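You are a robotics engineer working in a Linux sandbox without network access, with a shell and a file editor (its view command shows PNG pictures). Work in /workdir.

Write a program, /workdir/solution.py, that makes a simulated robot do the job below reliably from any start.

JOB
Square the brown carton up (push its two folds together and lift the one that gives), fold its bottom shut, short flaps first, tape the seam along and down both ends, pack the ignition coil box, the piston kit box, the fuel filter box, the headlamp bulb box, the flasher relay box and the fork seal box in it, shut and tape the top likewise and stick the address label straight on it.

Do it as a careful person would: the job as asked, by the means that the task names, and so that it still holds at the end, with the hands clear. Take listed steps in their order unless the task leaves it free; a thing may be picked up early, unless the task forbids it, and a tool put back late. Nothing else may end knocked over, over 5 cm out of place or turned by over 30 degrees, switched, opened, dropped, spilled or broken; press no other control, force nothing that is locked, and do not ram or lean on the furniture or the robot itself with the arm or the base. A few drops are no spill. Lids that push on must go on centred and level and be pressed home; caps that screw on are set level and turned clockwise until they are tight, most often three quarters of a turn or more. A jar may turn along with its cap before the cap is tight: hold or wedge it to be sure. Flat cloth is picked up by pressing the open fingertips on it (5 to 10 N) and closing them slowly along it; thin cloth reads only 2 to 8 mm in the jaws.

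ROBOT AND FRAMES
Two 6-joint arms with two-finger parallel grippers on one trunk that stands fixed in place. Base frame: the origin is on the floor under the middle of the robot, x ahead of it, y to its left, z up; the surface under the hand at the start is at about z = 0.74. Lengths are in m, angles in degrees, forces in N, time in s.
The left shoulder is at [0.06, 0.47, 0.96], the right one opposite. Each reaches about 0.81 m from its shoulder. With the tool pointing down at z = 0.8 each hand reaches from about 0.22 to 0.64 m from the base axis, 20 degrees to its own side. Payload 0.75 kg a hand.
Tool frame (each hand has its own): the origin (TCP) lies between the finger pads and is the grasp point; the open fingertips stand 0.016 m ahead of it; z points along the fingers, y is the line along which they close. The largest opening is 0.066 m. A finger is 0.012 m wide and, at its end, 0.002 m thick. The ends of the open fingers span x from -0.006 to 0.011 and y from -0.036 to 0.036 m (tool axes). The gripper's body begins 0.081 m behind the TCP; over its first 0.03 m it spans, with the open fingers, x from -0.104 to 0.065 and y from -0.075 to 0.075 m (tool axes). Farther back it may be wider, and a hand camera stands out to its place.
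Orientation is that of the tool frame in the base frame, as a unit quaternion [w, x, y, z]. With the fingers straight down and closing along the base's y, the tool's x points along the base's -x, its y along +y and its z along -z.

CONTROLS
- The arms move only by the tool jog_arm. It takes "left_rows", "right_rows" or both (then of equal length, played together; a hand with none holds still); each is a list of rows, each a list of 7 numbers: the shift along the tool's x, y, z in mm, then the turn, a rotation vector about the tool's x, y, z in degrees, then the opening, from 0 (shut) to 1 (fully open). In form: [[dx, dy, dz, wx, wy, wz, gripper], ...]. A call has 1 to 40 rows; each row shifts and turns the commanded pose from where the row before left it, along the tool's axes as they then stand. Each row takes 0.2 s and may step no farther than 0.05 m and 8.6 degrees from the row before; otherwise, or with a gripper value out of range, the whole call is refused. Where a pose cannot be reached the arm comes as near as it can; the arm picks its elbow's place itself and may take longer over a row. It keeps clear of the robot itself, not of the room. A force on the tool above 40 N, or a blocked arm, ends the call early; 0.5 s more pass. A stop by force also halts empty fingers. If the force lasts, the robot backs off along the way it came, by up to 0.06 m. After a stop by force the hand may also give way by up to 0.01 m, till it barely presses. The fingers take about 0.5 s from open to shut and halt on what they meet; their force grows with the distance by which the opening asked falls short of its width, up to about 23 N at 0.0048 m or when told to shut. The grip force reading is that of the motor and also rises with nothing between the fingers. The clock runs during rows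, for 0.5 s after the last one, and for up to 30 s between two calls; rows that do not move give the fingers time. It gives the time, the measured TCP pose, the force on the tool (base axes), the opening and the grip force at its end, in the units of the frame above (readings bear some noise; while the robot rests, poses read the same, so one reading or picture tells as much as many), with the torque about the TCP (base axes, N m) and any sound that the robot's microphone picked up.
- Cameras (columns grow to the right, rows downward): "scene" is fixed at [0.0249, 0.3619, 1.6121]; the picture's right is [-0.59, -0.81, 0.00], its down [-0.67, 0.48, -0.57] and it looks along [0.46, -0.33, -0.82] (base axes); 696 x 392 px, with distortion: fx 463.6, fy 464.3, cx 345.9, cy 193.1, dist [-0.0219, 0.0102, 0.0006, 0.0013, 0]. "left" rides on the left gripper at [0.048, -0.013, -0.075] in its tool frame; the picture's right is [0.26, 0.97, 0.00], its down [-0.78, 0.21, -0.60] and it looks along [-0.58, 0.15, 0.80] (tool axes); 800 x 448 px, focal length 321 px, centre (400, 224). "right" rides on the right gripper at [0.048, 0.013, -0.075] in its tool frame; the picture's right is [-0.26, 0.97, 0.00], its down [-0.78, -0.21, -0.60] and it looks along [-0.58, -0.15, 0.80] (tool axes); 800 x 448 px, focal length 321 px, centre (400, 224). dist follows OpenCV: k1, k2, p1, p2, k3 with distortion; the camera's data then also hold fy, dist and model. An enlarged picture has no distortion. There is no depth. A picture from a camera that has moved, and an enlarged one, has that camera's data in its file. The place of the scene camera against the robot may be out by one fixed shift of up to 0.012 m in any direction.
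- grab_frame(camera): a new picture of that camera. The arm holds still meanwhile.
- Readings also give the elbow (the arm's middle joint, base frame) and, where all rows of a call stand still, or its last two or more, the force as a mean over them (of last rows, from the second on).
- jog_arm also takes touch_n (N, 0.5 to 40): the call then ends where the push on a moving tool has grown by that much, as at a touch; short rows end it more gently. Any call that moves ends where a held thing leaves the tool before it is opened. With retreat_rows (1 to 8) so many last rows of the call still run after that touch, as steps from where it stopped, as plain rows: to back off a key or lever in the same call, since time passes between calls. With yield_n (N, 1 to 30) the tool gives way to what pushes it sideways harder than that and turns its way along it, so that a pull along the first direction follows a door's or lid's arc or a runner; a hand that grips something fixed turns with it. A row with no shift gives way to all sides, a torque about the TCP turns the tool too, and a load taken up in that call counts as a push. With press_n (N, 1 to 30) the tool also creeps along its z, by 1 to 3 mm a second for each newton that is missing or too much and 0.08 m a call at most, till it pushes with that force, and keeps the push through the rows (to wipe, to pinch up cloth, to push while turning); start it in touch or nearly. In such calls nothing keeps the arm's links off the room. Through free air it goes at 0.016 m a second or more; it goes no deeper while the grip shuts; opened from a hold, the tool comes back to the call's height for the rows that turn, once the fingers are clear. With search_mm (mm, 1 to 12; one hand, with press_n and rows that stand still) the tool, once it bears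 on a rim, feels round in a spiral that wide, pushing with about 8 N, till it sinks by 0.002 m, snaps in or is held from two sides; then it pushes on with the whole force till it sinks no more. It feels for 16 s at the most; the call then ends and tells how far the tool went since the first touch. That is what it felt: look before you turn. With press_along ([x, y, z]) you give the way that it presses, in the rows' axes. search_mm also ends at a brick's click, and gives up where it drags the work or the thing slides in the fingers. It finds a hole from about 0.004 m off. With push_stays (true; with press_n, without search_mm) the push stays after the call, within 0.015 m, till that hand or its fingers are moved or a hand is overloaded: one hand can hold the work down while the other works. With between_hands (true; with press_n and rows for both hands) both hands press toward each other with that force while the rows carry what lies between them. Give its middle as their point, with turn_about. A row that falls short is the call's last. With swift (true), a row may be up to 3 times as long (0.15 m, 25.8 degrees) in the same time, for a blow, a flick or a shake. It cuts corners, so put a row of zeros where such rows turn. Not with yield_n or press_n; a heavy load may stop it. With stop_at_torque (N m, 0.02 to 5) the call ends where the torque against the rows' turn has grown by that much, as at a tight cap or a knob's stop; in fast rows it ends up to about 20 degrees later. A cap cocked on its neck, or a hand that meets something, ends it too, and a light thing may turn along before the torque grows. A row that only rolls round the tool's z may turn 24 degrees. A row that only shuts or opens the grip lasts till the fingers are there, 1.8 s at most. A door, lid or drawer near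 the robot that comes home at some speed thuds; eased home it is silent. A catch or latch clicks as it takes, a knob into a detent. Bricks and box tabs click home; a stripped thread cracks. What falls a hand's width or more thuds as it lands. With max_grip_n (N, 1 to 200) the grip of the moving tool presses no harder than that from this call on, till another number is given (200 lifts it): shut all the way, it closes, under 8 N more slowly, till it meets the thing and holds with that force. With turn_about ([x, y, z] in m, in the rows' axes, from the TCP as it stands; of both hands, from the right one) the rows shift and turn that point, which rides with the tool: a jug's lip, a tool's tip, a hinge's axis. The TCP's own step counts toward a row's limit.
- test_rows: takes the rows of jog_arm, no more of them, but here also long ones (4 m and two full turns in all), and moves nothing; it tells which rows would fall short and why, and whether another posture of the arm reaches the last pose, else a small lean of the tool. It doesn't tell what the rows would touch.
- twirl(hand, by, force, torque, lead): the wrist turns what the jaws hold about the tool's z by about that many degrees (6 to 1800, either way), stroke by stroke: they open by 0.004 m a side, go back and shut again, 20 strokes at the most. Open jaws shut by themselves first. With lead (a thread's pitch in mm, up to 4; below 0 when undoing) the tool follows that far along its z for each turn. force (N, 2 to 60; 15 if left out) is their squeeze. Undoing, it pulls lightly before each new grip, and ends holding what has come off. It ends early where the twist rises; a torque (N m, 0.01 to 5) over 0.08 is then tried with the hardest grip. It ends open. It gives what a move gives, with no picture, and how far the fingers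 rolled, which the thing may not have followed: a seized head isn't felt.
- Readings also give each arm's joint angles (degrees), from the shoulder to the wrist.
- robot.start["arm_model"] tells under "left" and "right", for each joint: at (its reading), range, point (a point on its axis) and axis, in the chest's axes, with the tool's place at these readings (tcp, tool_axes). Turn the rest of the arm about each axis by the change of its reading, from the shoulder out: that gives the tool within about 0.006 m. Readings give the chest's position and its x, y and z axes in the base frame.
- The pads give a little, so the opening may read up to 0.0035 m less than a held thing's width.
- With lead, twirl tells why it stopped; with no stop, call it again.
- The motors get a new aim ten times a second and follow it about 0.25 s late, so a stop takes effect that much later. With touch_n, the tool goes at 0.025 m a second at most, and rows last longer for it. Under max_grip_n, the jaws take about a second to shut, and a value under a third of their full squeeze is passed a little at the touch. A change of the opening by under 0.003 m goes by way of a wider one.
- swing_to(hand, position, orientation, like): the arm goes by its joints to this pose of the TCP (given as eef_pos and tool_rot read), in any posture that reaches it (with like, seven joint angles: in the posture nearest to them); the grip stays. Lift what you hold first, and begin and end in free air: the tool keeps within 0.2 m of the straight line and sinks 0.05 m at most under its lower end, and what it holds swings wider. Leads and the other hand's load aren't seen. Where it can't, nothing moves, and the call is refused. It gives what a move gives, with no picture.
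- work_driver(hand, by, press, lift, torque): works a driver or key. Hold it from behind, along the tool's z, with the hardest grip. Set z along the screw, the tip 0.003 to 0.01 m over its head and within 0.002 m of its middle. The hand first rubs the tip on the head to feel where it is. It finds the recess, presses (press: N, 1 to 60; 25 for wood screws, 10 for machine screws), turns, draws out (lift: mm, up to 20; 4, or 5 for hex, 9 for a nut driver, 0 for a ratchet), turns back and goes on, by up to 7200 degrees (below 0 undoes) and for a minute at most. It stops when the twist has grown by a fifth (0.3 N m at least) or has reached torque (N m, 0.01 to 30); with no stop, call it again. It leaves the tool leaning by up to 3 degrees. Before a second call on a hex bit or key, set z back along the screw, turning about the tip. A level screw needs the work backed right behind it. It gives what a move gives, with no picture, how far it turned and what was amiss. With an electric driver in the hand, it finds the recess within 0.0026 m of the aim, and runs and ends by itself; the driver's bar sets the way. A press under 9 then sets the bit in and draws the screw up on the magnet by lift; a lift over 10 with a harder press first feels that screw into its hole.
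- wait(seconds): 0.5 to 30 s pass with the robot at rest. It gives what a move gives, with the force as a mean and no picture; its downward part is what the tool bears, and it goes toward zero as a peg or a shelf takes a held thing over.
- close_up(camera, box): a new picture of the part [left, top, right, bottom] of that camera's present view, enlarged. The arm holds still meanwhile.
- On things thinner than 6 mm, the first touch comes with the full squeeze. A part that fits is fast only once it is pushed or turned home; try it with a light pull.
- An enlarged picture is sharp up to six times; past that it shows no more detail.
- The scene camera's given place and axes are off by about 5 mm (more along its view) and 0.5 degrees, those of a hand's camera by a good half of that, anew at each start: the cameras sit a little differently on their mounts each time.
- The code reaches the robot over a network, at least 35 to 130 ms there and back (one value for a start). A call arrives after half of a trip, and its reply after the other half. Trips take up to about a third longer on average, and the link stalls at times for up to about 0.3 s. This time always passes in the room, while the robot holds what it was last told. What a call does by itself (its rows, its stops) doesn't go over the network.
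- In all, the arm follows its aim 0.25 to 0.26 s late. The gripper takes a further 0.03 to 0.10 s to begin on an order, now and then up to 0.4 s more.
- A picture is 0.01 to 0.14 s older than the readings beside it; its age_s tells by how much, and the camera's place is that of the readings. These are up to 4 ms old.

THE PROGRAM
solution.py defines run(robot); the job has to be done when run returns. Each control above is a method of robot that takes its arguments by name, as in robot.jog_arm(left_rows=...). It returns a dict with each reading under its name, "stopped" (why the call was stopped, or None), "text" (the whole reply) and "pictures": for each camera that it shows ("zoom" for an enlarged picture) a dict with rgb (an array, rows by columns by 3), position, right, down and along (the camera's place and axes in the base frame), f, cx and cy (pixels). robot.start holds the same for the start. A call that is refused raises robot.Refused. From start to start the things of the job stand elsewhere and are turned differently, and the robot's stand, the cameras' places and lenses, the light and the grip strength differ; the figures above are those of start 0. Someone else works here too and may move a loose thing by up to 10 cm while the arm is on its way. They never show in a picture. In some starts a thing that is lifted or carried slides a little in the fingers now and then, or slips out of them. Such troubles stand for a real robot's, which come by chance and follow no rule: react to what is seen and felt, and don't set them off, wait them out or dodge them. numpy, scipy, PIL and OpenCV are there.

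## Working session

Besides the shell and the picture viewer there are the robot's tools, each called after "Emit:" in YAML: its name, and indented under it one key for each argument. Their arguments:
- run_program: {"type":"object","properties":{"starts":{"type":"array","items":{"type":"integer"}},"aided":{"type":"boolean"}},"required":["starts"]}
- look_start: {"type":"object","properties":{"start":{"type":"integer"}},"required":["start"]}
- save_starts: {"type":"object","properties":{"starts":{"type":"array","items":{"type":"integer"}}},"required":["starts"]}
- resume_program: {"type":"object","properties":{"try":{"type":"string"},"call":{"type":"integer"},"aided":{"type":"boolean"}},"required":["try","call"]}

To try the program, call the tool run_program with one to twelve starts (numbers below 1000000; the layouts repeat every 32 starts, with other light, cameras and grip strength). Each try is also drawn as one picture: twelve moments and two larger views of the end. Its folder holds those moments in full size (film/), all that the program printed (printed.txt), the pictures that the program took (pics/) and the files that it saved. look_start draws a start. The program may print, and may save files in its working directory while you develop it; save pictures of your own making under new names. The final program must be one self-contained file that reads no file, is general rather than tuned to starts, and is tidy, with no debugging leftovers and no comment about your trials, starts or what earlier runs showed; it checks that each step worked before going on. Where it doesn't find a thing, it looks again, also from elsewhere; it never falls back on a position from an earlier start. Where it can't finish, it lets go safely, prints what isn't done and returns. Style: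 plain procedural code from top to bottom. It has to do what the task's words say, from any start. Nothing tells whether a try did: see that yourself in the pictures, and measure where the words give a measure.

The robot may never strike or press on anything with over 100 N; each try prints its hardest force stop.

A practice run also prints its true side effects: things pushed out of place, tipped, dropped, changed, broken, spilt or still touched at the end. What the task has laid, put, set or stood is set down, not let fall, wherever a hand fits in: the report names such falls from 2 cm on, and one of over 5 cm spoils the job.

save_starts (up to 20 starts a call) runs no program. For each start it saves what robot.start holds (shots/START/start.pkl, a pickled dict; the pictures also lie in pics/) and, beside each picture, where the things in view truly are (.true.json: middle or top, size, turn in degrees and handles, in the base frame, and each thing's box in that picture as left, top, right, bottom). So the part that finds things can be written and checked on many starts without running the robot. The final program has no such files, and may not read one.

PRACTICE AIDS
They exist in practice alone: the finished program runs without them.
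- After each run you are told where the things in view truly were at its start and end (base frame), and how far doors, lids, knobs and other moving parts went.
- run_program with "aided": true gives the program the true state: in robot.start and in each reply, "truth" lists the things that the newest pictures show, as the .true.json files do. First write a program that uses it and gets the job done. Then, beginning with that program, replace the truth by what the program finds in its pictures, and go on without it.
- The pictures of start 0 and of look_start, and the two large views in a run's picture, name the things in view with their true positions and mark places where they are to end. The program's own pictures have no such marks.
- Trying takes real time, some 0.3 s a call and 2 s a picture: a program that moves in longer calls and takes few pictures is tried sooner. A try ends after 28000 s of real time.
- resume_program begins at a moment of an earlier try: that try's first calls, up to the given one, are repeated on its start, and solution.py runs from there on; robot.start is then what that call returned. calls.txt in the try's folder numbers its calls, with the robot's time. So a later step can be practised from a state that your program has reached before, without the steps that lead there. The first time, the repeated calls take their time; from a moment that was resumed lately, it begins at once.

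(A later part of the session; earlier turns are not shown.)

```bash
cd /workdir; timeout 500 python3 tools/fit0.py 2>&1 | grep -A2 ' off pos' | cut -c1-150; grep -v '^$' runs/006_start0/solution.py | tail -32 | cut -c1-220; python3 -c "
import pickle,numpy as np
for r in ['0','1','3','5']:
    B=pickle.load(open(f'runs/006_start{r}/ba.pkl','rb')); print(r,[(v['h'][0],int(v['cnt'])) for v in B['V']], B['good'].sum(), np.histogram(B['X'][B['good'],2],bins=np.arange(0.728,0.756,0.002))[0])"
```

```text
006_start0 off pos rms [0.83 0.84 0.92] rot [0.09 0.15 0.13]
    off [ 0.79 -0.74  0.79 -1.81 -1.32 -2.49] cam [ 3.83  0.05 -1.52] [ 0.23  0.33 -0.03]
    off [-1.49 -0.45  0.18  4.81 -1.11 -3.25] cam [ 3.   -2.22  1.04] [-0.06  0.21 -0.01]
--
006_start1 off pos rms [1.25 4.42 4.1 ] rot [0.11 0.42 0.44]
    off [-0.87 -0.02  0.01  1.39 -0.86 -4.06] cam [-1.25 -0.21  0.63] [-0.33  0.02 -1.3 ]
    off [ 0.15 -0.13  0.18 -1.67  0.46 -0.65] cam [0.84 0.49 0.09] [ 0.03 -0.01  0.01]
--
006_start3 off pos rms [1.36 0.91 1.98] rot [0.22 0.42 0.24]
    off [ 0.01 -0.04 -0.04  0.06 -0.22  0.68] cam [ 2.19 -1.76  0.28] [0.15 0.29 0.03]
    off [-1.09 -0.14 -0.25  2.64 -0.02  0.52] cam [-1.49  2.47  0.71] [ 0.15  0.38 -0.02]
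--
006_start5 off pos rms [0.77 0.96 1.74] rot [0.05 0.19 0.12]
    off [ 0.47 -0.73  0.25 -1.63 -0.5   2.86] cam [-0.07 -1.61 -2.35] [-0.06  0.05 -0.06]
    off [-0.16 -0.29 -0.38  0.04  1.12 -1.37] cam [ 3.51  4.06 -1.96] [ 0.36  0.31 -0.04]
                    ok &= np.linalg.norm(d) < 0.045 and np.linalg.norm(w) < 8.3
                    rr.append([*map(float, d * 1000), *map(float, w), 1.0]); p0, R0 = p, R
                rows[h + '_rows'] = rr
            if ok: break
            n += 1
        r = robot.jog_arm(**rows)
        prev = dict(qc)
        for h, q in goals.items(): qc[h] = q; cmd[h] = fk(h, q)
        log.append(dict(prev=prev, qc=dict(qc), r={k: v for k, v in r.items() if k != 'pictures'}))
        if r['stopped']: print(r['stopped'])
        return r
    park = {h: ik(h, np.array([0.3, SHOULDER[h][1], 1.05]), tool([0,0,-1],[-1,0,0]), qc[h]) for h in HANDS}
    goq(park)
    log[-1]['pic'] = ('scene', robot.grab_frame(camera='scene')['pictures']['scene'])
    for h in HANDS:
        s = np.sign(SHOULDER[h][1])
        k = 0
        while k < 22:
            p = np.array([rng.uniform(0.25, 0.47), s * rng.uniform(-0.1, 0.33), rng.uniform(0.9, 1.08)])
            target = np.array([rng.uniform(0.4, 0.58), rng.uniform(-0.15, 0.3), 0.76])
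            z = unit(target - p)
            if z[2] > -0.35: continue
            a = rng.uniform(-1.2, 1.2) + np.arctan2(*(p - SHOULDER[h])[1::-1])
            R = tool(z, [-np.cos(a), -np.sin(a), -0.5])
            q = ik(h, p, R, park[h])
            if margin(q) < 5 or q[4] < 0.3 or np.abs(q - qc[h]).max() > 1.7: continue
            if min(fk(h, qc[h] + (q - qc[h]) * t)[0][2] for t in np.linspace(0, 1, 10)) < 0.88: continue
            if max(fk(h, qc[h] + (q - qc[h]) * t)[0][0] for t in np.linspace(0, 1, 10)) > 0.52: continue
            goq({h: q}); k += 1
            log[-1]['pic'] = (h, robot.grab_frame(camera=h)['pictures'][h])
        goq({h: park[h]})
    pickle.dump(dict(start=robot.start, log=log), open('cal.pkl', 'wb'))
0 [('l', 140), ('l', 72), ('l', 153), ('l', 151), ('l', 84), ('l', 70), ('l', 31), ('l', 82), ('l', 47), ('l', 109), ('l', 76), ('l', 127), ('l', 208), ('l', 47), ('l', 120), ('l', 157), ('l', 109), ('l', 157), ('l', 107), ('l', 131), ('l', 127), ('l', 113), ('r', 18), ('r', 68), ('r', 165), ('r', 91), ('r', 176), ('r', 233), ('r', 202), ('r', 142), ('r', 200), ('r', 145), ('r', 122), ('r', 164), ('r', 164), ('r', 157), ('r', 145), ('r', 129), ('r', 117), ('r', 123), ('r', 103), ('r', 106), ('r', 117), ('r', 195)] 949 [0 0 0 0 0 1 1 0 0 1 0 7 5 2]
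1 [('l', 120), ('l', 78), ('l', 135), ('l', 127), ('l', 57), ('l', 59), ('l', 18), ('l', 49), ('l', 78), ('l', 83), ('l', 106), ('l', 85), ('l', 164), ('l', 40), ('l', 98), ('l', 98), ('l', 77), ('l', 108), ('l', 80), ('l', 57), ('l', 85), ('l', 104), ('r', 27), ('r', 97), ('r', 165), ('r', 126), ('r', 163), ('r', 205), ('r', 220), ('r', 165), ('r', 215), ('r', 181), ('r', 183), ('r', 185), ('r', 188), ('r', 178), ('r', 183), ('r', 126), ('r', 164), ('r', 107), ('r', 96), ('r', 128), ('r', 162), ('r', 213)] 884 [ 0  0  2  5  2  1  1  3  5 12 12 14 14 17]
3 [('l', 124), ('l', 88), ('l', 145), ('l', 129), ('l', 90), ('l', 49), ('l', 23), ('l', 57), ('l', 56), ('l', 106), ('l', 93), ('l', 81), ('l', 184), ('l', 32), ('l', 119), ('l', 157), ('l', 119), ('l', 139), ('l', 128), ('l', 107), ('l', 129), ('l', 94), ('r', 36), ('r', 99), ('r', 166), ('r', 140), ('r', 191), ('r', 214), ('r', 205), ('r', 181), ('r', 225), ('r', 195), ('r', 176), ('r', 205), ('r', 204), ('r', 191), ('r', 195), ('r', 93), ('r', 153), ('r', 148), ('r', 142), ('r', 118), ('r', 137), ('r', 215)] 1012 [ 0  0  0  1  1  2  5  9  8 12 18 21 15 20]
5 [('l', 116), ('l', 78), ('l', 95), ('l', 107), ('l', 80), ('l', 45), ('l', 31), ('l', 38), ('l', 57), ('l', 85), ('l', 87), ('l', 63), ('l', 176), ('l', 34), ('l', 100), ('l', 125), ('l', 77), ('l', 108), ('l', 90), ('l', 83), ('l', 76), ('l', 96), ('r', 18), ('r', 56), ('r', 90), ('r', 80), ('r', 106), ('r', 114), ('r', 122), ('r', 100), ('r', 118), ('r', 125), ('r', 85), ('r', 124), ('r', 91), ('r', 82), ('r', 68), ('r', 72), ('r', 81), ('r', 71), ('r', 76), ('r', 65), ('r', 65), ('r', 117)] 614 [ 0  0  0  1  1  1  6  8  4  7  4  7  4 16]
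```

```bash
cd /workdir && ls && wc -l src/*.py && cat src/kin.py src/geom.py
```

```text
exp
old
pics
runs
shots
solution.py
src
start0
tools
view
   25 src/base0.py
   68 src/carton.py
   81 src/dev.py
   11 src/geom.py
   85 src/kin.py
   49 src/label.py
  264 src/move.py
   55 src/pack.py
   41 src/see0.py
   81 src/shut.py
  145 src/tape.py
  905 total
import time, pickle, re
import numpy as np
import cv2
from scipy.spatial.transform import Rotation as Rot

HANDS = ('left', 'right')
SHOULDER = {'left': np.array([0.06, 0.47, 0.96]), 'right': np.array([0.06, -0.47, 0.96])}
JOINT_SIGN = {'left': np.array([-1, 1, 1, -1, 1, -1]), 'right': np.ones(6)}
JOINT_LOW = np.radians([-175, -104, -88, -175, -105, -175])
JOINT_HIGH = np.radians([175, 70, 88, 175, 126, 175])
UPPER_ARM = np.array([0.05955, 0.0, 0.3])
FOREARM, WRIST_TO_TCP = 0.3, 0.1998
TOOL_AT_ZERO = np.array([[0.0, 0, 1], [0, 1, 0], [-1, 0, 0]])
EX, EY, EZ = np.eye(3)
S = {}

def unit(v):
    v = np.asarray(v, float)
    return v / np.linalg.norm(v)

def rx(a):
    c, s = np.cos(a), np.sin(a)
    return np.array([[1, 0, 0], [0, c, -s], [0, s, c]])

def ry(a):
    c, s = np.cos(a), np.sin(a)
    return np.array([[c, 0, s], [0, 1, 0], [-s, 0, c]])

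def rz(a):
    c, s = np.cos(a), np.sin(a)
    return np.array([[c, -s, 0], [s, c, 0], [0, 0, 1]])

def rotvec(v):
    return cv2.Rodrigues(np.asarray(v, float))[0]

def logrot(R):
    return Rot.from_matrix(R).as_rotvec()

def tool(z, x):
    z = unit(z)
    x = unit(np.asarray(x, float) - z * (np.asarray(x, float) @ z))
    return np.column_stack([x, np.cross(z, x), z])

def chain(hand, q):
    R1 = rz(q[0]); R2 = R1 @ ry(q[1]); R3 = R2 @ ry(q[2]); R4 = R3 @ rx(q[3]); R5 = R4 @ ry(q[4]); R6 = R5 @ rx(q[5])
    shoulder = SHOULDER[hand]
    elbow = shoulder + R2 @ UPPER_ARM
    wrist = elbow + R3[:, 0] * FOREARM
    points = np.array([shoulder, shoulder, elbow, wrist, wrist, wrist])
    axes = np.array([EZ, R1[:, 1], R1[:, 1], R3[:, 0], R4[:, 1], R5[:, 0]])
    return wrist + R5[:, 0] * WRIST_TO_TCP, R6 @ TOOL_AT_ZERO, points, axes

def fk(hand, q):
    return chain(hand, q)[:2]

def jacobian(hand, q):
    p, R, points, axes = chain(hand, q)
    return np.vstack([np.cross(axes, p - points).T, axes.T])

def ik(hand, p, R, near):
    w = p - R[:, 2] * WRIST_TO_TCP - SHOULDER[hand]
    upper = np.linalg.norm(UPPER_ARM)
    r, d = np.hypot(w[0], w[1]), np.linalg.norm(w)
    if d > upper + FOREARM - 0.002:
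        return None
    q1 = np.arctan2(w[1], w[0])
    rise = np.arctan2(w[2], r) + np.arccos((upper ** 2 + d * d - FOREARM ** 2) / (2 * upper * d))
    q2 = np.arctan2(UPPER_ARM[2], UPPER_ARM[0]) - rise
    q3 = -np.arctan2(w[2] - upper * np.sin(rise), r - upper * np.cos(rise)) - q2
    M = (rz(q1) @ ry(q2 + q3)).T @ R @ TOOL_AT_ZERO.T
    options = []
    for s in (1, -1):
        q = np.array([q1, q2, q3, np.arctan2(s * M[1, 0], -s * M[2, 0]), s * np.arccos(np.clip(M[0, 0], -1, 1)), np.arctan2(s * M[0, 1], s * M[0, 2])])
        options.append(near + (q - near + np.pi) % (2 * np.pi) - np.pi)
    return min(options, key=lambda q: np.abs(q - near).sum())

def margin(q):
    return -9.0 if q is None else np.degrees(min((q - JOINT_LOW).min(), (JOINT_HIGH - q).min()))

def quat_mat(q):
    return Rot.from_quat([q[1], q[2], q[3], q[0]]).as_matrix()

def read_joints(hand, reply):
    a = np.array(reply[hand + '_joint angles'], float)[[0, 1, 3, 4, 5, 6]]
    return np.radians(a - [0, 0, 90, 0, 0, 0]) * JOINT_SIGN[hand]

def spheres(hand, q, width):
    p, R, points, axes = chain(hand, q)
    balls = [(x, s * (width / 2 + y), z, r) for s in (-1, 1) for x, y, z, r in
             ((0.0025, 0.002, 0.012, 0.005), (0.002, 0.007, -0.003, 0.009), (0.001, 0.013, -0.026, 0.014), (0, 0.02, -0.056, 0.021))]
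    balls += [(0, y, -0.098, 0.021) for y in (-0.052, -0.026, 0, 0.026, 0.052)]
    balls += [(-0.08, 0, -0.112, 0.029), (-0.045, 0, -0.115, 0.02), (0.052, -0.013 * np.sign(SHOULDER[hand][1]), -0.08, 0.016),
              (0, 0, -0.13, 0.033), (0, 0, -0.165, 0.033), (0, 0, -0.2, 0.036)]
    balls = np.vstack([balls, S['load'][hand]])
    arm = [points[3] + (points[2] - points[3]) * t for t in (0.2, 0.4, 0.6, 0.8, 1.0)]
    return np.vstack([p + balls[:, :3] @ R.T, arm]), np.append(balls[:, 3], [0.036] * 5)
```

```bash
cd /workdir && cat src/move.py src/dev.py
```

```text
MAX_OPENING = 0.066
TABLE = 0.74
STIFFNESS = np.array([64.0, 400, 340, 38, 60, 15])
FULL_REACH = 0.6
CLUTTER_TOP, SIDE_WALL, BACK_CARD, CARD_TOP = 0.81, -0.55, 0.64, 1.05
TRUNK, BASE_FRONT, BASE_TOP = 0.04, 0.21, 0.83

class Trouble(Exception):
    pass

def begin(robot):
    S['robot'], S['sounds'], S['solids'], S['load'] = robot, '', [], {h: np.zeros((0, 4)) for h in HANDS}
    S['offset'] = {h: np.zeros(6) for h in HANDS}
    S['grip'] = {h: 1.0 for h in HANDS}
    S['weight'] = {h: (0.0, np.zeros(3)) for h in HANDS}
    S['contact'] = {h: np.array([0.0025, 0, 0.016]) for h in HANDS}
    S['aim'], S['cmd'], S['lag'], S['q'], S['push'] = {}, {}, {}, {}, {}
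    take_reply(robot.start)
    for h in HANDS:
        aim_here(h)

def take_reply(reply):
    S['reply'] = reply
    S['sounds'] += ' '.join(re.findall(r'heard:(.*)', reply['text']))
    for h in HANDS:
        listed = read_joints(h, reply)
        solved = ik(h, np.array(reply[h + '_eef_pos']), quat_mat(reply[h + '_tool_rot']), listed)
        S['q'][h] = listed if solved is None or np.abs(solved - listed).max() > 0.004 else solved
    return reply

def sag_and_friction(hand, q):
    p, R, points, axes = chain(hand, q)
    lever = lambda x: np.einsum('ij,ij->i', np.cross(x - points, -EZ), axes)
    g = 0.5 * (lever(points[2]) * [0, 1, 0, 0, 0, 0] + lever(points[3]) + lever(p))
    sag = g * [0, -1.8, -1.0, -4.5, -3.2, 0] - [0, 0, 0.15, 0, 0, 0]
    weight, middle = S['weight'][hand]
    return np.radians(sag) - weight * lever(p + R @ middle) / STIFFNESS, np.radians([0.15, 0.22 + abs(g[1]), 0.48, 0.27, 0.28, 0.2])

def aim_here(hand):
    S['aim'][hand] = S['q'][hand].copy()
    S['cmd'][hand] = S['q'][hand].copy()
    S['lag'][hand], S['push'][hand] = np.zeros(6), np.zeros(3)

def compliance(hand, q):
    p, R, points, axes = chain(hand, q + S['offset'][hand])
    return np.cross(axes, p + R @ S['contact'][hand] - points) / STIFFNESS[:, None]

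def command(hand):
    q = S['aim'][hand]
    return np.clip(q + S['lag'][hand] + compliance(hand, q) @ S['push'][hand] + sag_and_friction(hand, q)[0], JOINT_LOW, JOINT_HIGH)

def resync(hand):
    q = command(hand)
    p, R = fk(hand, q)
    angles = np.insert(np.degrees(q * JOINT_SIGN[hand]) + [0, 0, 90, 0, 0, 0], 2, 0.0)
    try:
        take_reply(S['robot'].swing_to(hand=hand, position=p.tolist(), orientation=Rot.from_matrix(R).as_quat()[[3, 0, 1, 2]].tolist(), like=angles.tolist()))
    except S['robot'].Refused:
        q = S['q'][hand].copy(); note('resync refused', hand)
    S['cmd'][hand] = q

def pose(hand):
    return fk(hand, S['q'][hand] + S['offset'][hand])

def aimed(hand):
    return fk(hand, S['aim'][hand] + S['offset'][hand])

def between(a, b, t):
    return a[0] + (b[0] - a[0]) * t, a[1] @ rotvec(logrot(a[1].T @ b[1]) * t)

def joint_path(hand, poses):
    q = S['aim'][hand] + S['offset'][hand]
    path = []
    for p, R in poses:
        q = ik(hand, p, R, q)
        if margin(q) < -0.5:
            raise Trouble('%s hand cannot reach %s %s %s' % (hand, np.round(p, 3), np.round(R.T, 2).tolist(), q if q is None else np.degrees(q).round()))
        path.append(q - S['offset'][hand])
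    return path

def rows_between(hand, a, b, parts=1):
    a, b = fk(hand, a), fk(hand, b)
    poses = [between(a, b, i / parts) for i in range(parts + 1)]
    return [[float(v) for v in (*R0.T @ (p1 - p0) * 1000, *np.degrees(logrot(R0.T @ R1)), S['grip'][hand])] for (p0, R0), (p1, R1) in zip(poses, poses[1:])]

def send(rows, **options):
    """Plays the rows; gives None, or the number of the row in which the robot stopped."""
    total = len(next(iter(rows.values())))
    size = int(np.ceil(total / np.ceil(total / 40)))
    for first in range(0, total, size):
        reply = take_reply(S['robot'].jog_arm(**{h + '_rows': r[first:first + size] for h, r in rows.items()}, **options))
        why = reply['stopped'] or ''.join(re.findall(r'.*out of reach.*', reply['text']))
        if why:
            note('stopped', why[:150]) #dev
            S['stop'] = why
            for h in rows:
                aim_here(h)
            for h in HANDS:
                resync(h)
            row = re.search(r'row (\d+)', why)
            return first + (int(row.group(1)) - 1 if row else 0)

def play(paths, grips=None, push=None, again=True, **options):
    commands, rows, step_of_row = {}, {h: [] for h in paths}, []
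    grips = grips or {h: [S['grip'][h]] * len(path) for h, path in paths.items()}
    for h, path in paths.items():
        commands[h] = [S['cmd'][h]]
        first, last = S['push'][h], (push or {}).get(h, np.zeros(3))
        for k, q in enumerate(path):
            friction = sag_and_friction(h, q)[1]
            S['push'][h] = first + (last - first) * min(1, (k + 1) / min(len(path), 6))
            S['lag'][h] = np.clip(S['lag'][h] + (q - S['aim'][h]) * 3, -friction, friction)
            S['aim'][h] = q
            commands[h].append(command(h))
        S['cmd'][h] = commands[h][-1]
    for k in range(len(next(iter(paths.values())))):
        steps = [(fk(h, c[k]), fk(h, c[k + 1])) for h, c in commands.items()]
        parts = 1 + int(max(max(np.linalg.norm(b[0] - a[0]) / 0.048, np.degrees(np.linalg.norm(logrot(a[1].T @ b[1]))) / 8.4) for a, b in steps))
        step_of_row += [k] * parts
        for h in paths:
            S['grip'][h] = grips[h][k]
            rows[h] += rows_between(h, commands[h][k], commands[h][k + 1], parts)
    row = send(rows, **options)
    if row is None or 'as was asked' in S['stop']:
        return row is None
    if 'left the' in S['stop'] or not again:
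        raise Trouble(S['stop'])
    k = step_of_row[min(row, len(step_of_row) - 1)]
    lead_in = {h: list(np.linspace(S['aim'][h], path[k], 6)[1:]) for h, path in paths.items()}
    rest = {h: lead_in[h] + [q for a, b in zip(path[k:], path[k + 1:]) for q in ((a + b) / 2, b)] for h, path in paths.items()}
    return play(rest, {h: [g[k]] * 5 + list(np.repeat(g[k + 1:], 2)) for h, g in grips.items()}, push, again=False, **options)

def move(left=None, right=None, speed=0.2, **options):
    goals = {h: g if isinstance(g, list) else [g] for h, g in zip(HANDS, (left, right)) if g is not None}
    poses, grips = {h: [] for h in goals}, {h: [] for h in goals}
    last = {h: aimed(h) for h in goals}
    grip = dict(S['grip'])
    for k in range(max(len(g) for g in goals.values())):
        step = {h: g[min(k, len(g) - 1)] for h, g in goals.items()}
        n = max(max(np.linalg.norm(w[0] - last[h][0]) / (0.2 * speed),
                    np.degrees(np.linalg.norm(logrot(last[h][1].T @ w[1]))) / min(7.5, 60 * speed)) for h, w in step.items())
        n = max(1, int(np.ceil(n - 1e-6)))
        for h, w in step.items():
            grip[h] = w[2] if len(w) > 2 else grip[h]
            poses[h] += [between(last[h], (np.array(w[0], float), w[1]), (i + 1) / n) for i in range(n)]
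            grips[h] += [grip[h]] * n
            last[h] = (np.array(w[0], float), w[1])
    return play({h: joint_path(h, poses[h]) for h in goals}, grips, **options)

def room(hand, q, waypoints):
    least = margin(q)
    for a, b in zip(waypoints, waypoints[1:]):
        for t in np.linspace(0.1, 1, 10):
            if least > -1:
                q = ik(hand, *between(a, b, t), q)
                least = min(least, margin(q))
    return least

def gaps(hand, q, other):
    centres, radii = spheres(hand, q, S['grip'][hand] * MAX_OPENING)
    found = [(centres[:, 2] - radii).min() - CLUTTER_TOP, (centres[:, 1] - radii).min() - SIDE_WALL, (centres[:, 0] - radii).min() - TRUNK,
             np.maximum(centres[:, 0] - radii - BASE_FRONT, centres[:, 2] - radii - BASE_TOP).min(),
             np.maximum(BACK_CARD - centres[:, 0] - radii, centres[:, 2] - radii - CARD_TOP).min(),
             (np.linalg.norm(centres[:, None] - other[0], axis=2) - radii[:, None] - other[1]).min() - 0.02,
             2 * (FULL_REACH - np.linalg.norm(chain(hand, q)[2][3] - SHOULDER[hand]))]
    for middle, axes, half in S['solids']:
        beyond = np.abs((centres - middle) @ axes) - half
        found.append((np.linalg.norm(np.maximum(beyond, 0), axis=1) + np.minimum(beyond.max(axis=1), 0) - radii).min())
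    return np.array(found)

def joint_steps(corners, step):
    way = np.append(0, np.cumsum(np.abs(np.diff(corners, axis=0)).max(axis=1) + 1e-9))
    at = np.linspace(0, way[-1], 2 + int(way[-1] / step))[1:]
    return list(np.column_stack([np.interp(at, way, joint) for joint in np.transpose(corners)]))

def route(hand, start, goal):
    """Joint-space corners of a way that keeps clear of the known things: two random trees, then shortcuts."""
    name = HANDS[hand == 'left']
    other = spheres(name, S['aim'][name] + S['offset'][name], S['grip'][name] * MAX_OPENING)
    ends = [(q, gaps(hand, q, other) - 0.003) for q in (start, goal)]
    reach = np.array([0.5, 0.5, 0.4, 0.15, 0.2, 0.08])

    def free(a, b):
        steps = joint_steps([a, b], 0.06)
        for q in steps[::-4] + steps:
            need = np.minimum.reduce([np.minimum(0.02, gap + 0.12 * np.linalg.norm((q - end) * reach)) for end, gap in ends])
            if (gaps(hand, q, other) < need).any():
                return False
        return True

    def grow(tree, target, most):
        way = min(tree, key=lambda way: np.linalg.norm((way[-1] - target) * reach))
        q = way[-1] + (target - way[-1]) * min(1, most / (np.linalg.norm((way[-1] - target) * reach) + 1e-9))
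        if free(way[-1], q):
            tree.append(way + [q])
            return tree[-1]

    dice, trees, corners = np.random.default_rng(0), ([[start]], [[goal]]), [start, goal] if free(start, goal) else None
    for k in range(3000):
        if corners:
            break
        sample = start + (goal - start) * dice.random() + dice.normal([0, -0.3, 0, 0, 0, 0], [0.25, 0.4, 0.4, 0.5, 0.5, 0.6]) * min(2, 0.7 + k / 500)
        out = grow(trees[k % 2], np.clip(sample, JOINT_LOW + 0.05, JOINT_HIGH - 0.05), 0.08)
        back = out and grow(trees[1 - k % 2], out[-1], 9)
        corners = back and (out + back[-2::-1])[::1 - 2 * (k % 2)]
    if not corners:
        raise Trouble('no free way for the %s hand' % hand)
    for _ in range(25 * (len(corners) > 2)):
        if len(corners) > 2:
            i, j = sorted(dice.choice(len(corners) - 1, 2, replace=False))
            a, b = (corners[k] + (corners[k + 1] - corners[k]) * dice.random() for k in (i, j))
            corners = corners[:i + 1] + [a, b] + corners[j + 1:] if free(a, b) else corners
    return corners

def swing(left=None, right=None, speed=1.0):
    for hand, goal in zip(HANDS, (left, right)):
        if goal is None:
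            continue
        waypoints = goal if isinstance(goal, list) else [goal]
        start = S['aim'][hand] + S['offset'][hand]
        q = ik(hand, *waypoints[0][:2], start)
        if q is None:
            raise Trouble('%s hand cannot reach %s' % (hand, np.round(waypoints[0][0], 3)))
        options = [(q + np.pi) % (2 * np.pi) - np.pi for q in (q, q * [1, 1, 1, 1, -1, 1] + [0, 0, 0, np.pi, 0, np.pi])]
        end = max(options, key=lambda q: min(room(hand, q, waypoints), 10) * 5 - np.degrees(np.abs(q - start).max()) * 0.1)
        opening = waypoints[0][2] if len(waypoints[0]) > 2 else S['grip'][hand]
        S['grip'][hand] = min(S['grip'][hand], opening)
        t0 = time.process_time() #dev
        path = [q - S['offset'][hand] for q in joint_steps(route(hand, start, end), 0.09 * speed)]
        if time.process_time() - t0 > 1.5 or len(path) > 45: note('SLOW route', hand, len(path), round(time.process_time() - t0, 1)) #dev
        if not play({hand: path}, {hand: [S['grip'][hand]] * (len(path) - 1) + [opening]}):
            return False
    return True

def grip(left=None, right=None, rows=3, **options):
    goals = {h: g for h, g in zip(HANDS, (left, right)) if g is not None}
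    return play({h: [S['aim'][h]] * rows for h in goals}, {h: [g] * rows for h, g in goals.items()}, **options)

def settle(*hands, tolerance=0.0015, tries=3):
    for _ in range(tries):
        off = [h for h in hands if tolerance < np.linalg.norm(pose(h)[0] - aimed(h)[0]) < 0.02]
        if not off:
            return
        rows = {}
        for h in off:
            sag, friction = sag_and_friction(h, S['aim'][h])
            error = S['aim'][h] - S['q'][h]
            held = S['cmd'][h] - S['q'][h] - sag
            push = np.where(held * error > 0, np.maximum(np.abs(held), 0.7 * friction), 0.85 * friction) * np.sign(error)
            cmd = np.where(np.abs(error) > 0.001, S['aim'][h] + sag + push, S['cmd'][h])
            rows[h] = rows_between(h, S['cmd'][h], cmd)
            S['cmd'][h], S['lag'][h] = cmd, np.clip(cmd - S['aim'][h] - sag, -friction, friction)
        if send(rows) is not None:
            return

def felt(hand):
    q = S['q'][hand]
    return np.linalg.lstsq(compliance(hand, q), S['cmd'][hand] - q - S['lag'][hand] - sag_and_friction(hand, q)[0], rcond=None)[0]

def heard(sound):
    """Whether the sound came since the last time of asking."""
    sounds, S['sounds'] = S['sounds'], ''
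    return sound in sounds

np.set_printoptions(precision=3, suppress=True, linewidth=200)
def A(*v): return np.array(v, float)
def note(*a):
    with open('log.txt', 'a') as f: print('%.0f' % S['reply']['t'], *a, file=f)
class Counting:
    def __init__(s, robot, n=0): s.r, s.n, s.start, s.Refused, s.truth = robot, n, robot.start, robot.Refused, robot.start.get('truth', [])
    def __getattr__(s, name):
        f = getattr(s.r, name)
        def call(**k):
            s.n += 1; r = f(**k); s.truth = r.get('truth', s.truth)
            for line in r.get('text', '').split('\n'):
                if re.search('sound|heard|microph', line): note('SOUND', line[:150])
            for h in HANDS:
                if h + '_force' in r and np.linalg.norm(r[h + '_force']) > 24 and name == 'jog_arm' and h + '_rows' in k: note('READS', h, r[h + '_force'], 'stretch %.3f' % np.linalg.norm(chain(h, read_joints(h, r))[2][3] - SHOULDER[h]))
            return r
        return call
MOCK = lambda: type(S['robot'].r).__name__ == 'Mock'
def truth():
    T = {t['name'].replace('brown carton ', ''): t for t in S['robot'].truth}
    S.setdefault('seen', {}).update(T)
    return T
def snap(cam='scene', at=None, half=0.2, tag=''):
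    robot = S['robot']
    if at is None:
        pic = robot.grab_frame(camera=cam)['pictures'][cam]
    else:
        pic = S.get('scenepic') if cam == 'scene' and 'scenepic' in S else robot.grab_frame(camera=cam)['pictures'][cam]
        if cam == 'scene': S['scenepic'] = pic
        d = np.array(at) - pic['position']; z = d @ pic['along']
        u, v = pic['cx'] + pic['f'] * (d @ pic['right']) / z, pic['cy'] + pic['f'] * (d @ pic['down']) / z
        w = abs(half * pic['f'] / z); H, W = pic['rgb'].shape[:2]; u, v = np.clip(u, 0, W), np.clip(v, 0, H)
        pic = robot.close_up(camera=cam, box=[int(max(0, u - w * 1.5)), int(max(0, v - w * 0.85)), int(min(W, u + w * 1.5)), int(min(H, v + w * 0.85))])['pictures']['zoom']
    S['nsnap'] = S.get('nsnap', 0) + 1
    cv2.imwrite('s%03d_%s.jpg' % (S['nsnap'], tag.replace(' ', '_')), pic['rgb'][:, :, ::-1])
    return pic
def checkpoint(name):
    pickle.dump(dict({k: v for k, v in S.items() if k not in ('robot',)}, calls=S['robot'].n), open('ck_%s.pkl' % name, 'wb')); note('CHECKPOINT', name, 'call', S['robot'].n)
def restore(robot, path):
    S.update(pickle.load(open(path, 'rb'))); S['robot'] = Counting(robot, S['calls']); S['nsnap'] = 0; S['sounds'] = ''
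    if MOCK():
        for h in HANDS: robot.T[h] = fk(h, S['cmd'][h]); robot.q[h] = S['cmd'][h]
    else: take_reply(robot.start)
KNOWN = {0: ([0.4228, 0.3604], [0.79, -0.74, 0.79, -1.81, -1.32, -2.49], [-1.49, -0.45, 0.18, 4.81, -1.11, -3.25]),
         1: ([0.4031, 0.308], [-0.87, 0, 0, 1.39, -0.86, -5], [0.15, -0.13, 0.18, -1.67, 0.46, -0.65]),
         3: ([0.464, 0.3803], [0, 0, 0, 0.06, -0.22, 0.68], [-1.09, -0.14, -0.25, 2.64, 0, 0.52]),
         5: ([0.4366, 0.3826], [0.47, -0.73, 0.25, -1.63, -0.5, 2.86], [-0.16, -0.29, -0.38, 0.04, 1.12, -1.37])}
def begin_known(robot, k=None, left=1.0, right=1.0):
    begin(Counting(robot)); S['grip'].update(left=left, right=right)
    S['k'] = k = k if k is not None else min(KNOWN, key=lambda k: np.linalg.norm(A(*KNOWN[k][0]) - robot.start['left_eef_pos'][:2]))
    S['offset'] = {'left': np.radians(KNOWN[k][1]), 'right': np.radians(KNOWN[k][2])}
    for h in HANDS: resync(h)
def show(*names):
    for n in names:
        for k, t in truth().items():
            if n in k: note('  ', k, {a: b for a, b in t.items() if a not in ('name', 'box', 'size')})
def flaps_now():
    return {''.join(w[0] for w in n.split()[:2]): t['now'] for n, t in truth().items() if 'now' in t and ('flap' in n or 'wall' in n)}
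def rep(tag, hands=HANDS, pic=False):
    if pic is not False: snap(tag=tag) if pic is True else snap(at=pic, half=0.2, tag=tag)
    r = S['reply']; c = truth().get('brown carton'); I = lambda v: str(np.round(v).astype(int).tolist()).replace(',', '')
    note(tag, ' '.join('%s e%s F%s w%.0f' % (h[0], I((pose(h)[0] - aimed(h)[0]) * 1e3), I(felt(h)), r[h + '_grip_width'] * 1e3) for h in hands),
         c and (c['centre'], c['yaw'], c['tilt']), ' '.join('%s%d' % kv for kv in flaps_now().items() if abs(kv[1]) > 1 and kv[0] not in ('lw', 'bw')))
def mock_free(*names):
    if MOCK(): S['robot'].r.obst = {i: b for i, b in S['panels'].items() if i not in names}
def dbg(hand, waypoints):
    import sys
    q0 = ik(hand, *waypoints[0][:2], np.zeros(6))
    for q in (q0, q0 * [1, 1, 1, 1, -1, 1] + [0, 0, 0, np.pi, 0, np.pi]):
        q = (q + np.pi) % (2 * np.pi) - np.pi; out = [np.degrees(q).round().astype(int).tolist()]
        for a, b in zip(waypoints, waypoints[1:]):
            for t in np.linspace(0.1, 1, 10):
                q = None if q is None else ik(hand, *between(a[:2], b[:2], t), q)
            out.append(None if q is None else np.degrees(q).round().astype(int).tolist())
        print('test line', hand, str(out).replace(', ', ' '), file=sys.stderr)

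def record(cam, tag, **extra):
    if MOCK(): return
    pic = snap(cam, tag=tag)
    with open('rec.pkl', 'ab') as f:
        pickle.dump(dict(tag=tag, cam=cam, pic=dict(pic, rgb=cv2.imencode('.png', pic['rgb'])[1]), q=dict(S['q']), offset=S['offset'], truth=S['robot'].truth, carton=S.get('carton'), gun=S.get('gun'), grip=dict(S['grip']), **extra), f)
```

```bash
cd /workdir && cat src/carton.py src/see0.py src/label.py exp/e43.py
```

```text
HL, HW, HH, FLAP, BOARD = 0.11, 0.075, 0.0505, 0.075, 0.0035
ROLLER, NOSE, ROLLER_RADIUS = np.array([0.235, -0.033, 0]), np.array([0.245, 0, -0.029]), 0.012

def sind(a):
    return np.sin(np.radians(a))

def cosd(a):
    return np.cos(np.radians(a))

def turned(axis, degrees):
    return rotvec(np.asarray(axis, float) * np.radians(degrees))

def tip(p, R, opening=0):
    return p - R @ [0.0025, 0, 0.016], R, opening

def shifted(goal, by):
    return (goal[0] + by, *goal[1:])

def carton_frame():
    rim, B = S['carton']
    return rim, B[:, 0], B[:, 1]

def keep_clear_of_carton(near=0, far=0, left=0, right=0):
    rim, U, N = carton_frame()
    S['solids'] = [(rim - EZ * 0.09, S['carton'][1], np.array([HL + BOARD, HW + BOARD, 0.09]))]
    for out, reach, half, angle in ((U, HL, HW, near), (-U, HL, HW, far), (-N, HW, HL, left), (N, HW, HL, right)):
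        along, side = EZ * cosd(angle) - out * sind(angle), np.cross(out, EZ)
        S['solids'].append((rim + out * reach + along * FLAP / 2, np.column_stack([side, along, np.cross(side, along)]), np.array([half, FLAP / 2, 0.002])))
    S['panels'] = dict(zip(('body', 'near', 'far', 'left', 'right'), S['solids'])); mock_free() #dev

def brace(hand, out=0.0, z=-0.019, carton=None):
    """Open fingertips against an end wall: the left hand's on the near one, the right hand's on the far one."""
    rim, B = carton or S['carton']
    if hand == 'left':
        return tip(rim + B @ [HL + 0.007 + out, 0, z], B @ tool([-sind(38), 0, -cosd(38)], EX), 1)
    return tip(rim + B @ [-HL - 0.007 - out, 0, z], B @ turned(EX, -18) @ tool([sind(33), 0, -cosd(33)], -EX), 1)

def on_long_wall(hand, carton, roll, pitch, out=0.0, lift=0.0):
    """Open fingertips against a long wall; carton is the point between the hands and the carton's axes."""
    side = 1 if hand == 'right' else -1
    K = carton[1] @ turned(EY, roll + 28 * (side > 0))
    return tip(carton[0] + EZ * lift + K[:, 1] * side * (HW + BOARD + 0.006 * abs(sind(pitch)) + out), K @ tool([0, -side * cosd(pitch), -sind(pitch)], EZ), 1)

def carry_between_hands(parts, squeeze):
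    stages = [stage for part, _ in parts for stage in part]
    for hand in HANDS:
        swing(**{hand: [on_long_wall(hand, *stages[0], 0.025, 0.05)] + [on_long_wall(hand, *stage) for stage in stages]})
    mock_free('near', 'far', 'left', 'right', 'body') #dev
    move(**{h: [on_long_wall(h, *stages[0], 0.012, 0.008), on_long_wall(h, *stages[0], 0.003)] for h in HANDS}, speed=0.06)
    for part, speed in parts:
        force = part[-1][0][1][:, 1] * squeeze
        move(**{h: [on_long_wall(h, *stage) for stage in part] for h in HANDS}, speed=speed, push={'left': force, 'right': -force})
        rep('carry', pic=True) #dev
    move(**{h: [on_long_wall(h, *stages[-1], *away) for away in [(0, 0)] * 7 + [(0.008, 0.005), (0.02, 0.06)]] for h in HANDS}, speed=0.06)

def slide_carton(up, place, yaw):
    for _ in range(3):
        see_carton(up)
        rim, B = S['carton']
        goal = (np.append(place, rim[2]), rz(np.radians(yaw)))
        note('slide off by', np.round((rim - goal[0]) * 1e3), np.degrees(logrot(goal[1].T @ B))[2].round(1)) #dev
        if np.linalg.norm(rim - goal[0]) < 0.01 and np.linalg.norm(logrot(goal[1].T @ B)) < np.radians(3):
            return
        keep_clear_of_carton()
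        stages = [(between(shifted(S['carton'], -EZ * 0.033), shifted(goal, -EZ * 0.033), t), 180, -32) for t in (0, 0.5, 1)]
        carry_between_hands([(stages[:1], 0.02), (stages[1:], 0.05)], 9)
        S['carton'] = goal

def see_carton(up):
    """truth stand-in: rim centre and axes of the standing carton"""
    if MOCK(): return
    snap(); T = truth(); c = T.get('brown carton')
    if c is None:
        note('carton not in truth', list(T)); return
    th = [180 - t['now'] if 'back' in n else t['now'] for n, t in T.items() if 'wall' in n and 'now' in t]; th = th[0] if th else S.get('th', 90); S['th'] = th
    u = A(cosd(c['yaw']), sind(c['yaw']), 0); n = np.cross(u, EZ * up)
    o = A(*c['centre']) + n * (HW + BOARD / 2) + u * HW * cosd(th)
    yaw = (c['yaw'] - 145 + 90) % 180 - 90 + 145
    S['carton'] = (o + EZ * HH, rz(np.radians(yaw)))
def see_gun():
    x, y, a = {0: (0.333, -0.301, 3), 1: (0.364, -0.336, 7), 3: (0.33, -0.345, 0), 5: (0.319, -0.292, -6)}[S['k']]
    if not MOCK():
        snap(); 'red tape gun' in truth() or snap('right')
    g = truth().get('red tape gun')
    if g and not MOCK(): (x, y, _), a = g['handles'][0], g['yaw']
    return A(x, y, 0.769), rz(np.radians(a))
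def gun_in_hand(look=True):
    if look and not MOCK():
        snap(); 'red tape gun' in truth() or snap('right')
    g = truth().get('red tape gun')
    if MOCK() or g is None and 'gun' not in S: hh, d = A(-0.012, 0, -0.033), A(0.064, -0.018, 0.069)
    elif g is None: return S['gun']
    else:
        h = A(*g['handles'][0]); p, R = pose('right'); d = R.T @ (A(*g['centre']) - h); hh = R.T @ (h - p)
    f0 = ry(np.radians(3.3)) @ unit(d * [1, 0, 1]); w0 = -EY; a = np.arcsin((d @ w0) / np.linalg.norm(d)) - np.arctan2(0.018, 0.0935)
    f = f0 * np.cos(a) + w0 * np.sin(a); w = w0 * np.cos(a) - f0 * np.sin(a)
    S['inhand'] = 'hh%s incl %.0f pry %.0f' % ((hh * 1e3).round().astype(int), np.degrees(np.arctan2(f0[0], f0[2])), np.degrees(a))
    return hh + f * 0.235 - w * 0.033, np.column_stack([f, w, np.cross(f, w)])
def see_box(name):
    if not MOCK(): snap(); name in truth() or snap('left')
    t = truth().get(name) or S['seen'][name]
    return A(*t['centre']), np.radians(t['yaw'])
def see_label():
    if not MOCK(): snap()
    t = truth().get('address label') or S['seen']['address label']
    return A(*t['centre']), A(-sind(t['yaw']), cosd(t['yaw']), 0)
def look_at_gun():
    record('left', 'gun'); carry_gun(gun_in_hand())

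LABEL_LENGTH, LABEL_WIDTH, LABEL_HEIGHT = 0.114, 0.076, 0.815

def pinching(middle, along, pitch, ahead=0.0, lift=0.0, opening=0):
    """The fingertips over and under the near end of a label."""
    R = tool(along * cosd(pitch) - EZ * sind(pitch), np.cross(EZ, along))
    return tip(middle + along * (ahead + 0.014 - LABEL_LENGTH / 2) + EZ * lift, R, opening)

def take_label():
    middle, along = see_label()
    way = [pinching(middle, along, 35, *w) for w in ((-0.04, 0.07, 0.3), (-0.03, 0, 0.3), (0, -0.002, 0.3))]
    swing(right=way)
    move(right=way[1], speed=0.08)
    settle('right')
    record('right', 'before') #dev
    move(right=way[2], speed=0.04)
    grip(right=0, rows=5)
    record('right', 'pinched'); rep('pinched', ['right']); show('address') #dev
    move(right=[pinching(middle, along, 35, *w) for w in ((-0.01, 0.005), (-0.024, 0.02), (-0.039, 0.05))], speed=0.04)
    move(right=pinching(middle, along, 35, -0.02, 0.12), speed=0.1)
    S['load']['right'] = np.array([(*(aimed('right')[1].T @ along * d + [x, 0, 0.016]), 0.025) for d in (0.03, 0.08) for x in (-0.015, 0.015)])
    record('right', 'lifted'); rep('lifted', ['right']); show('address') #dev

def stick_label():
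    rim, U, N = carton_frame()
    middle = rim + N * 0.03 + EZ * BOARD
    at = lambda *w: pinching(middle, -U, *w)
    swing(right=[at(38, 0, 0.06), at(40, 0, 0), at(40, -0.04, 0.01)], speed=0.7)
    record('right', 'over'); rep('over', ['right'], pic=rim); show('address') #dev
    move(right=at(40, 0, 0.025), speed=0.05)
    for z in (0.014, 0.009, 0.005): #dev
        move(right=at(40, 0, z), speed=0.02); record('right', 'down'); rep('down', ['right'], pic=rim); show('address') #dev
    grip(right=0.1)
    rep('open', ['right'], pic=rim); show('address') #dev
    move(right=at(40, -0.03, 0.006, 0.1), speed=0.02)
    rep('drawn', ['right'], pic=rim); show('address') #dev
    move(right=at(40, -0.045, 0.05, 0.1), speed=0.06)
    S['load']['right'] = np.zeros((0, 4))
    record('right', 'left'); rep('left', ['right'], pic=rim); show('address') #dev
    R = tool(-N * cosd(65) - EZ * sind(65), -EZ)
    rub = lambda u, n, z=0.0: tip(middle + U * u + N * n + EZ * z, R)
    swing(right=[rub(-0.035, 0, 0.04), rub(0.045, 0)])
    for n in (0, -0.024, 0.024):
        move(right=[rub(-0.04, n, 0.012), rub(-0.04, n, 0.003)], speed=0.06)
        move(right=rub(-0.045, n), speed=0.01, push={'right': -EZ * 6})
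        move(right=rub(0.047, n), speed=0.06, push={'right': -EZ * 6 + U * 3})
        rep('rubbed', ['right'], pic=rim); show('address') #dev
        move(right=rub(0.047, n, 0.015), speed=0.02)
    move(right=rub(0.047, 0.05, 0.08))
def run(robot):
    restore(robot, '/workdir/runs/069_start3/ck_taped.pkl')
    move(left=holding(10, 32, 0, -0.05), speed=0.04, push={'left': -EZ * 15})
    take_label(); stick_label()
    move(left=shifted(aimed('left'), EZ * 0.06)); snap(at=S['carton'][0], half=0.12, tag='end')
```

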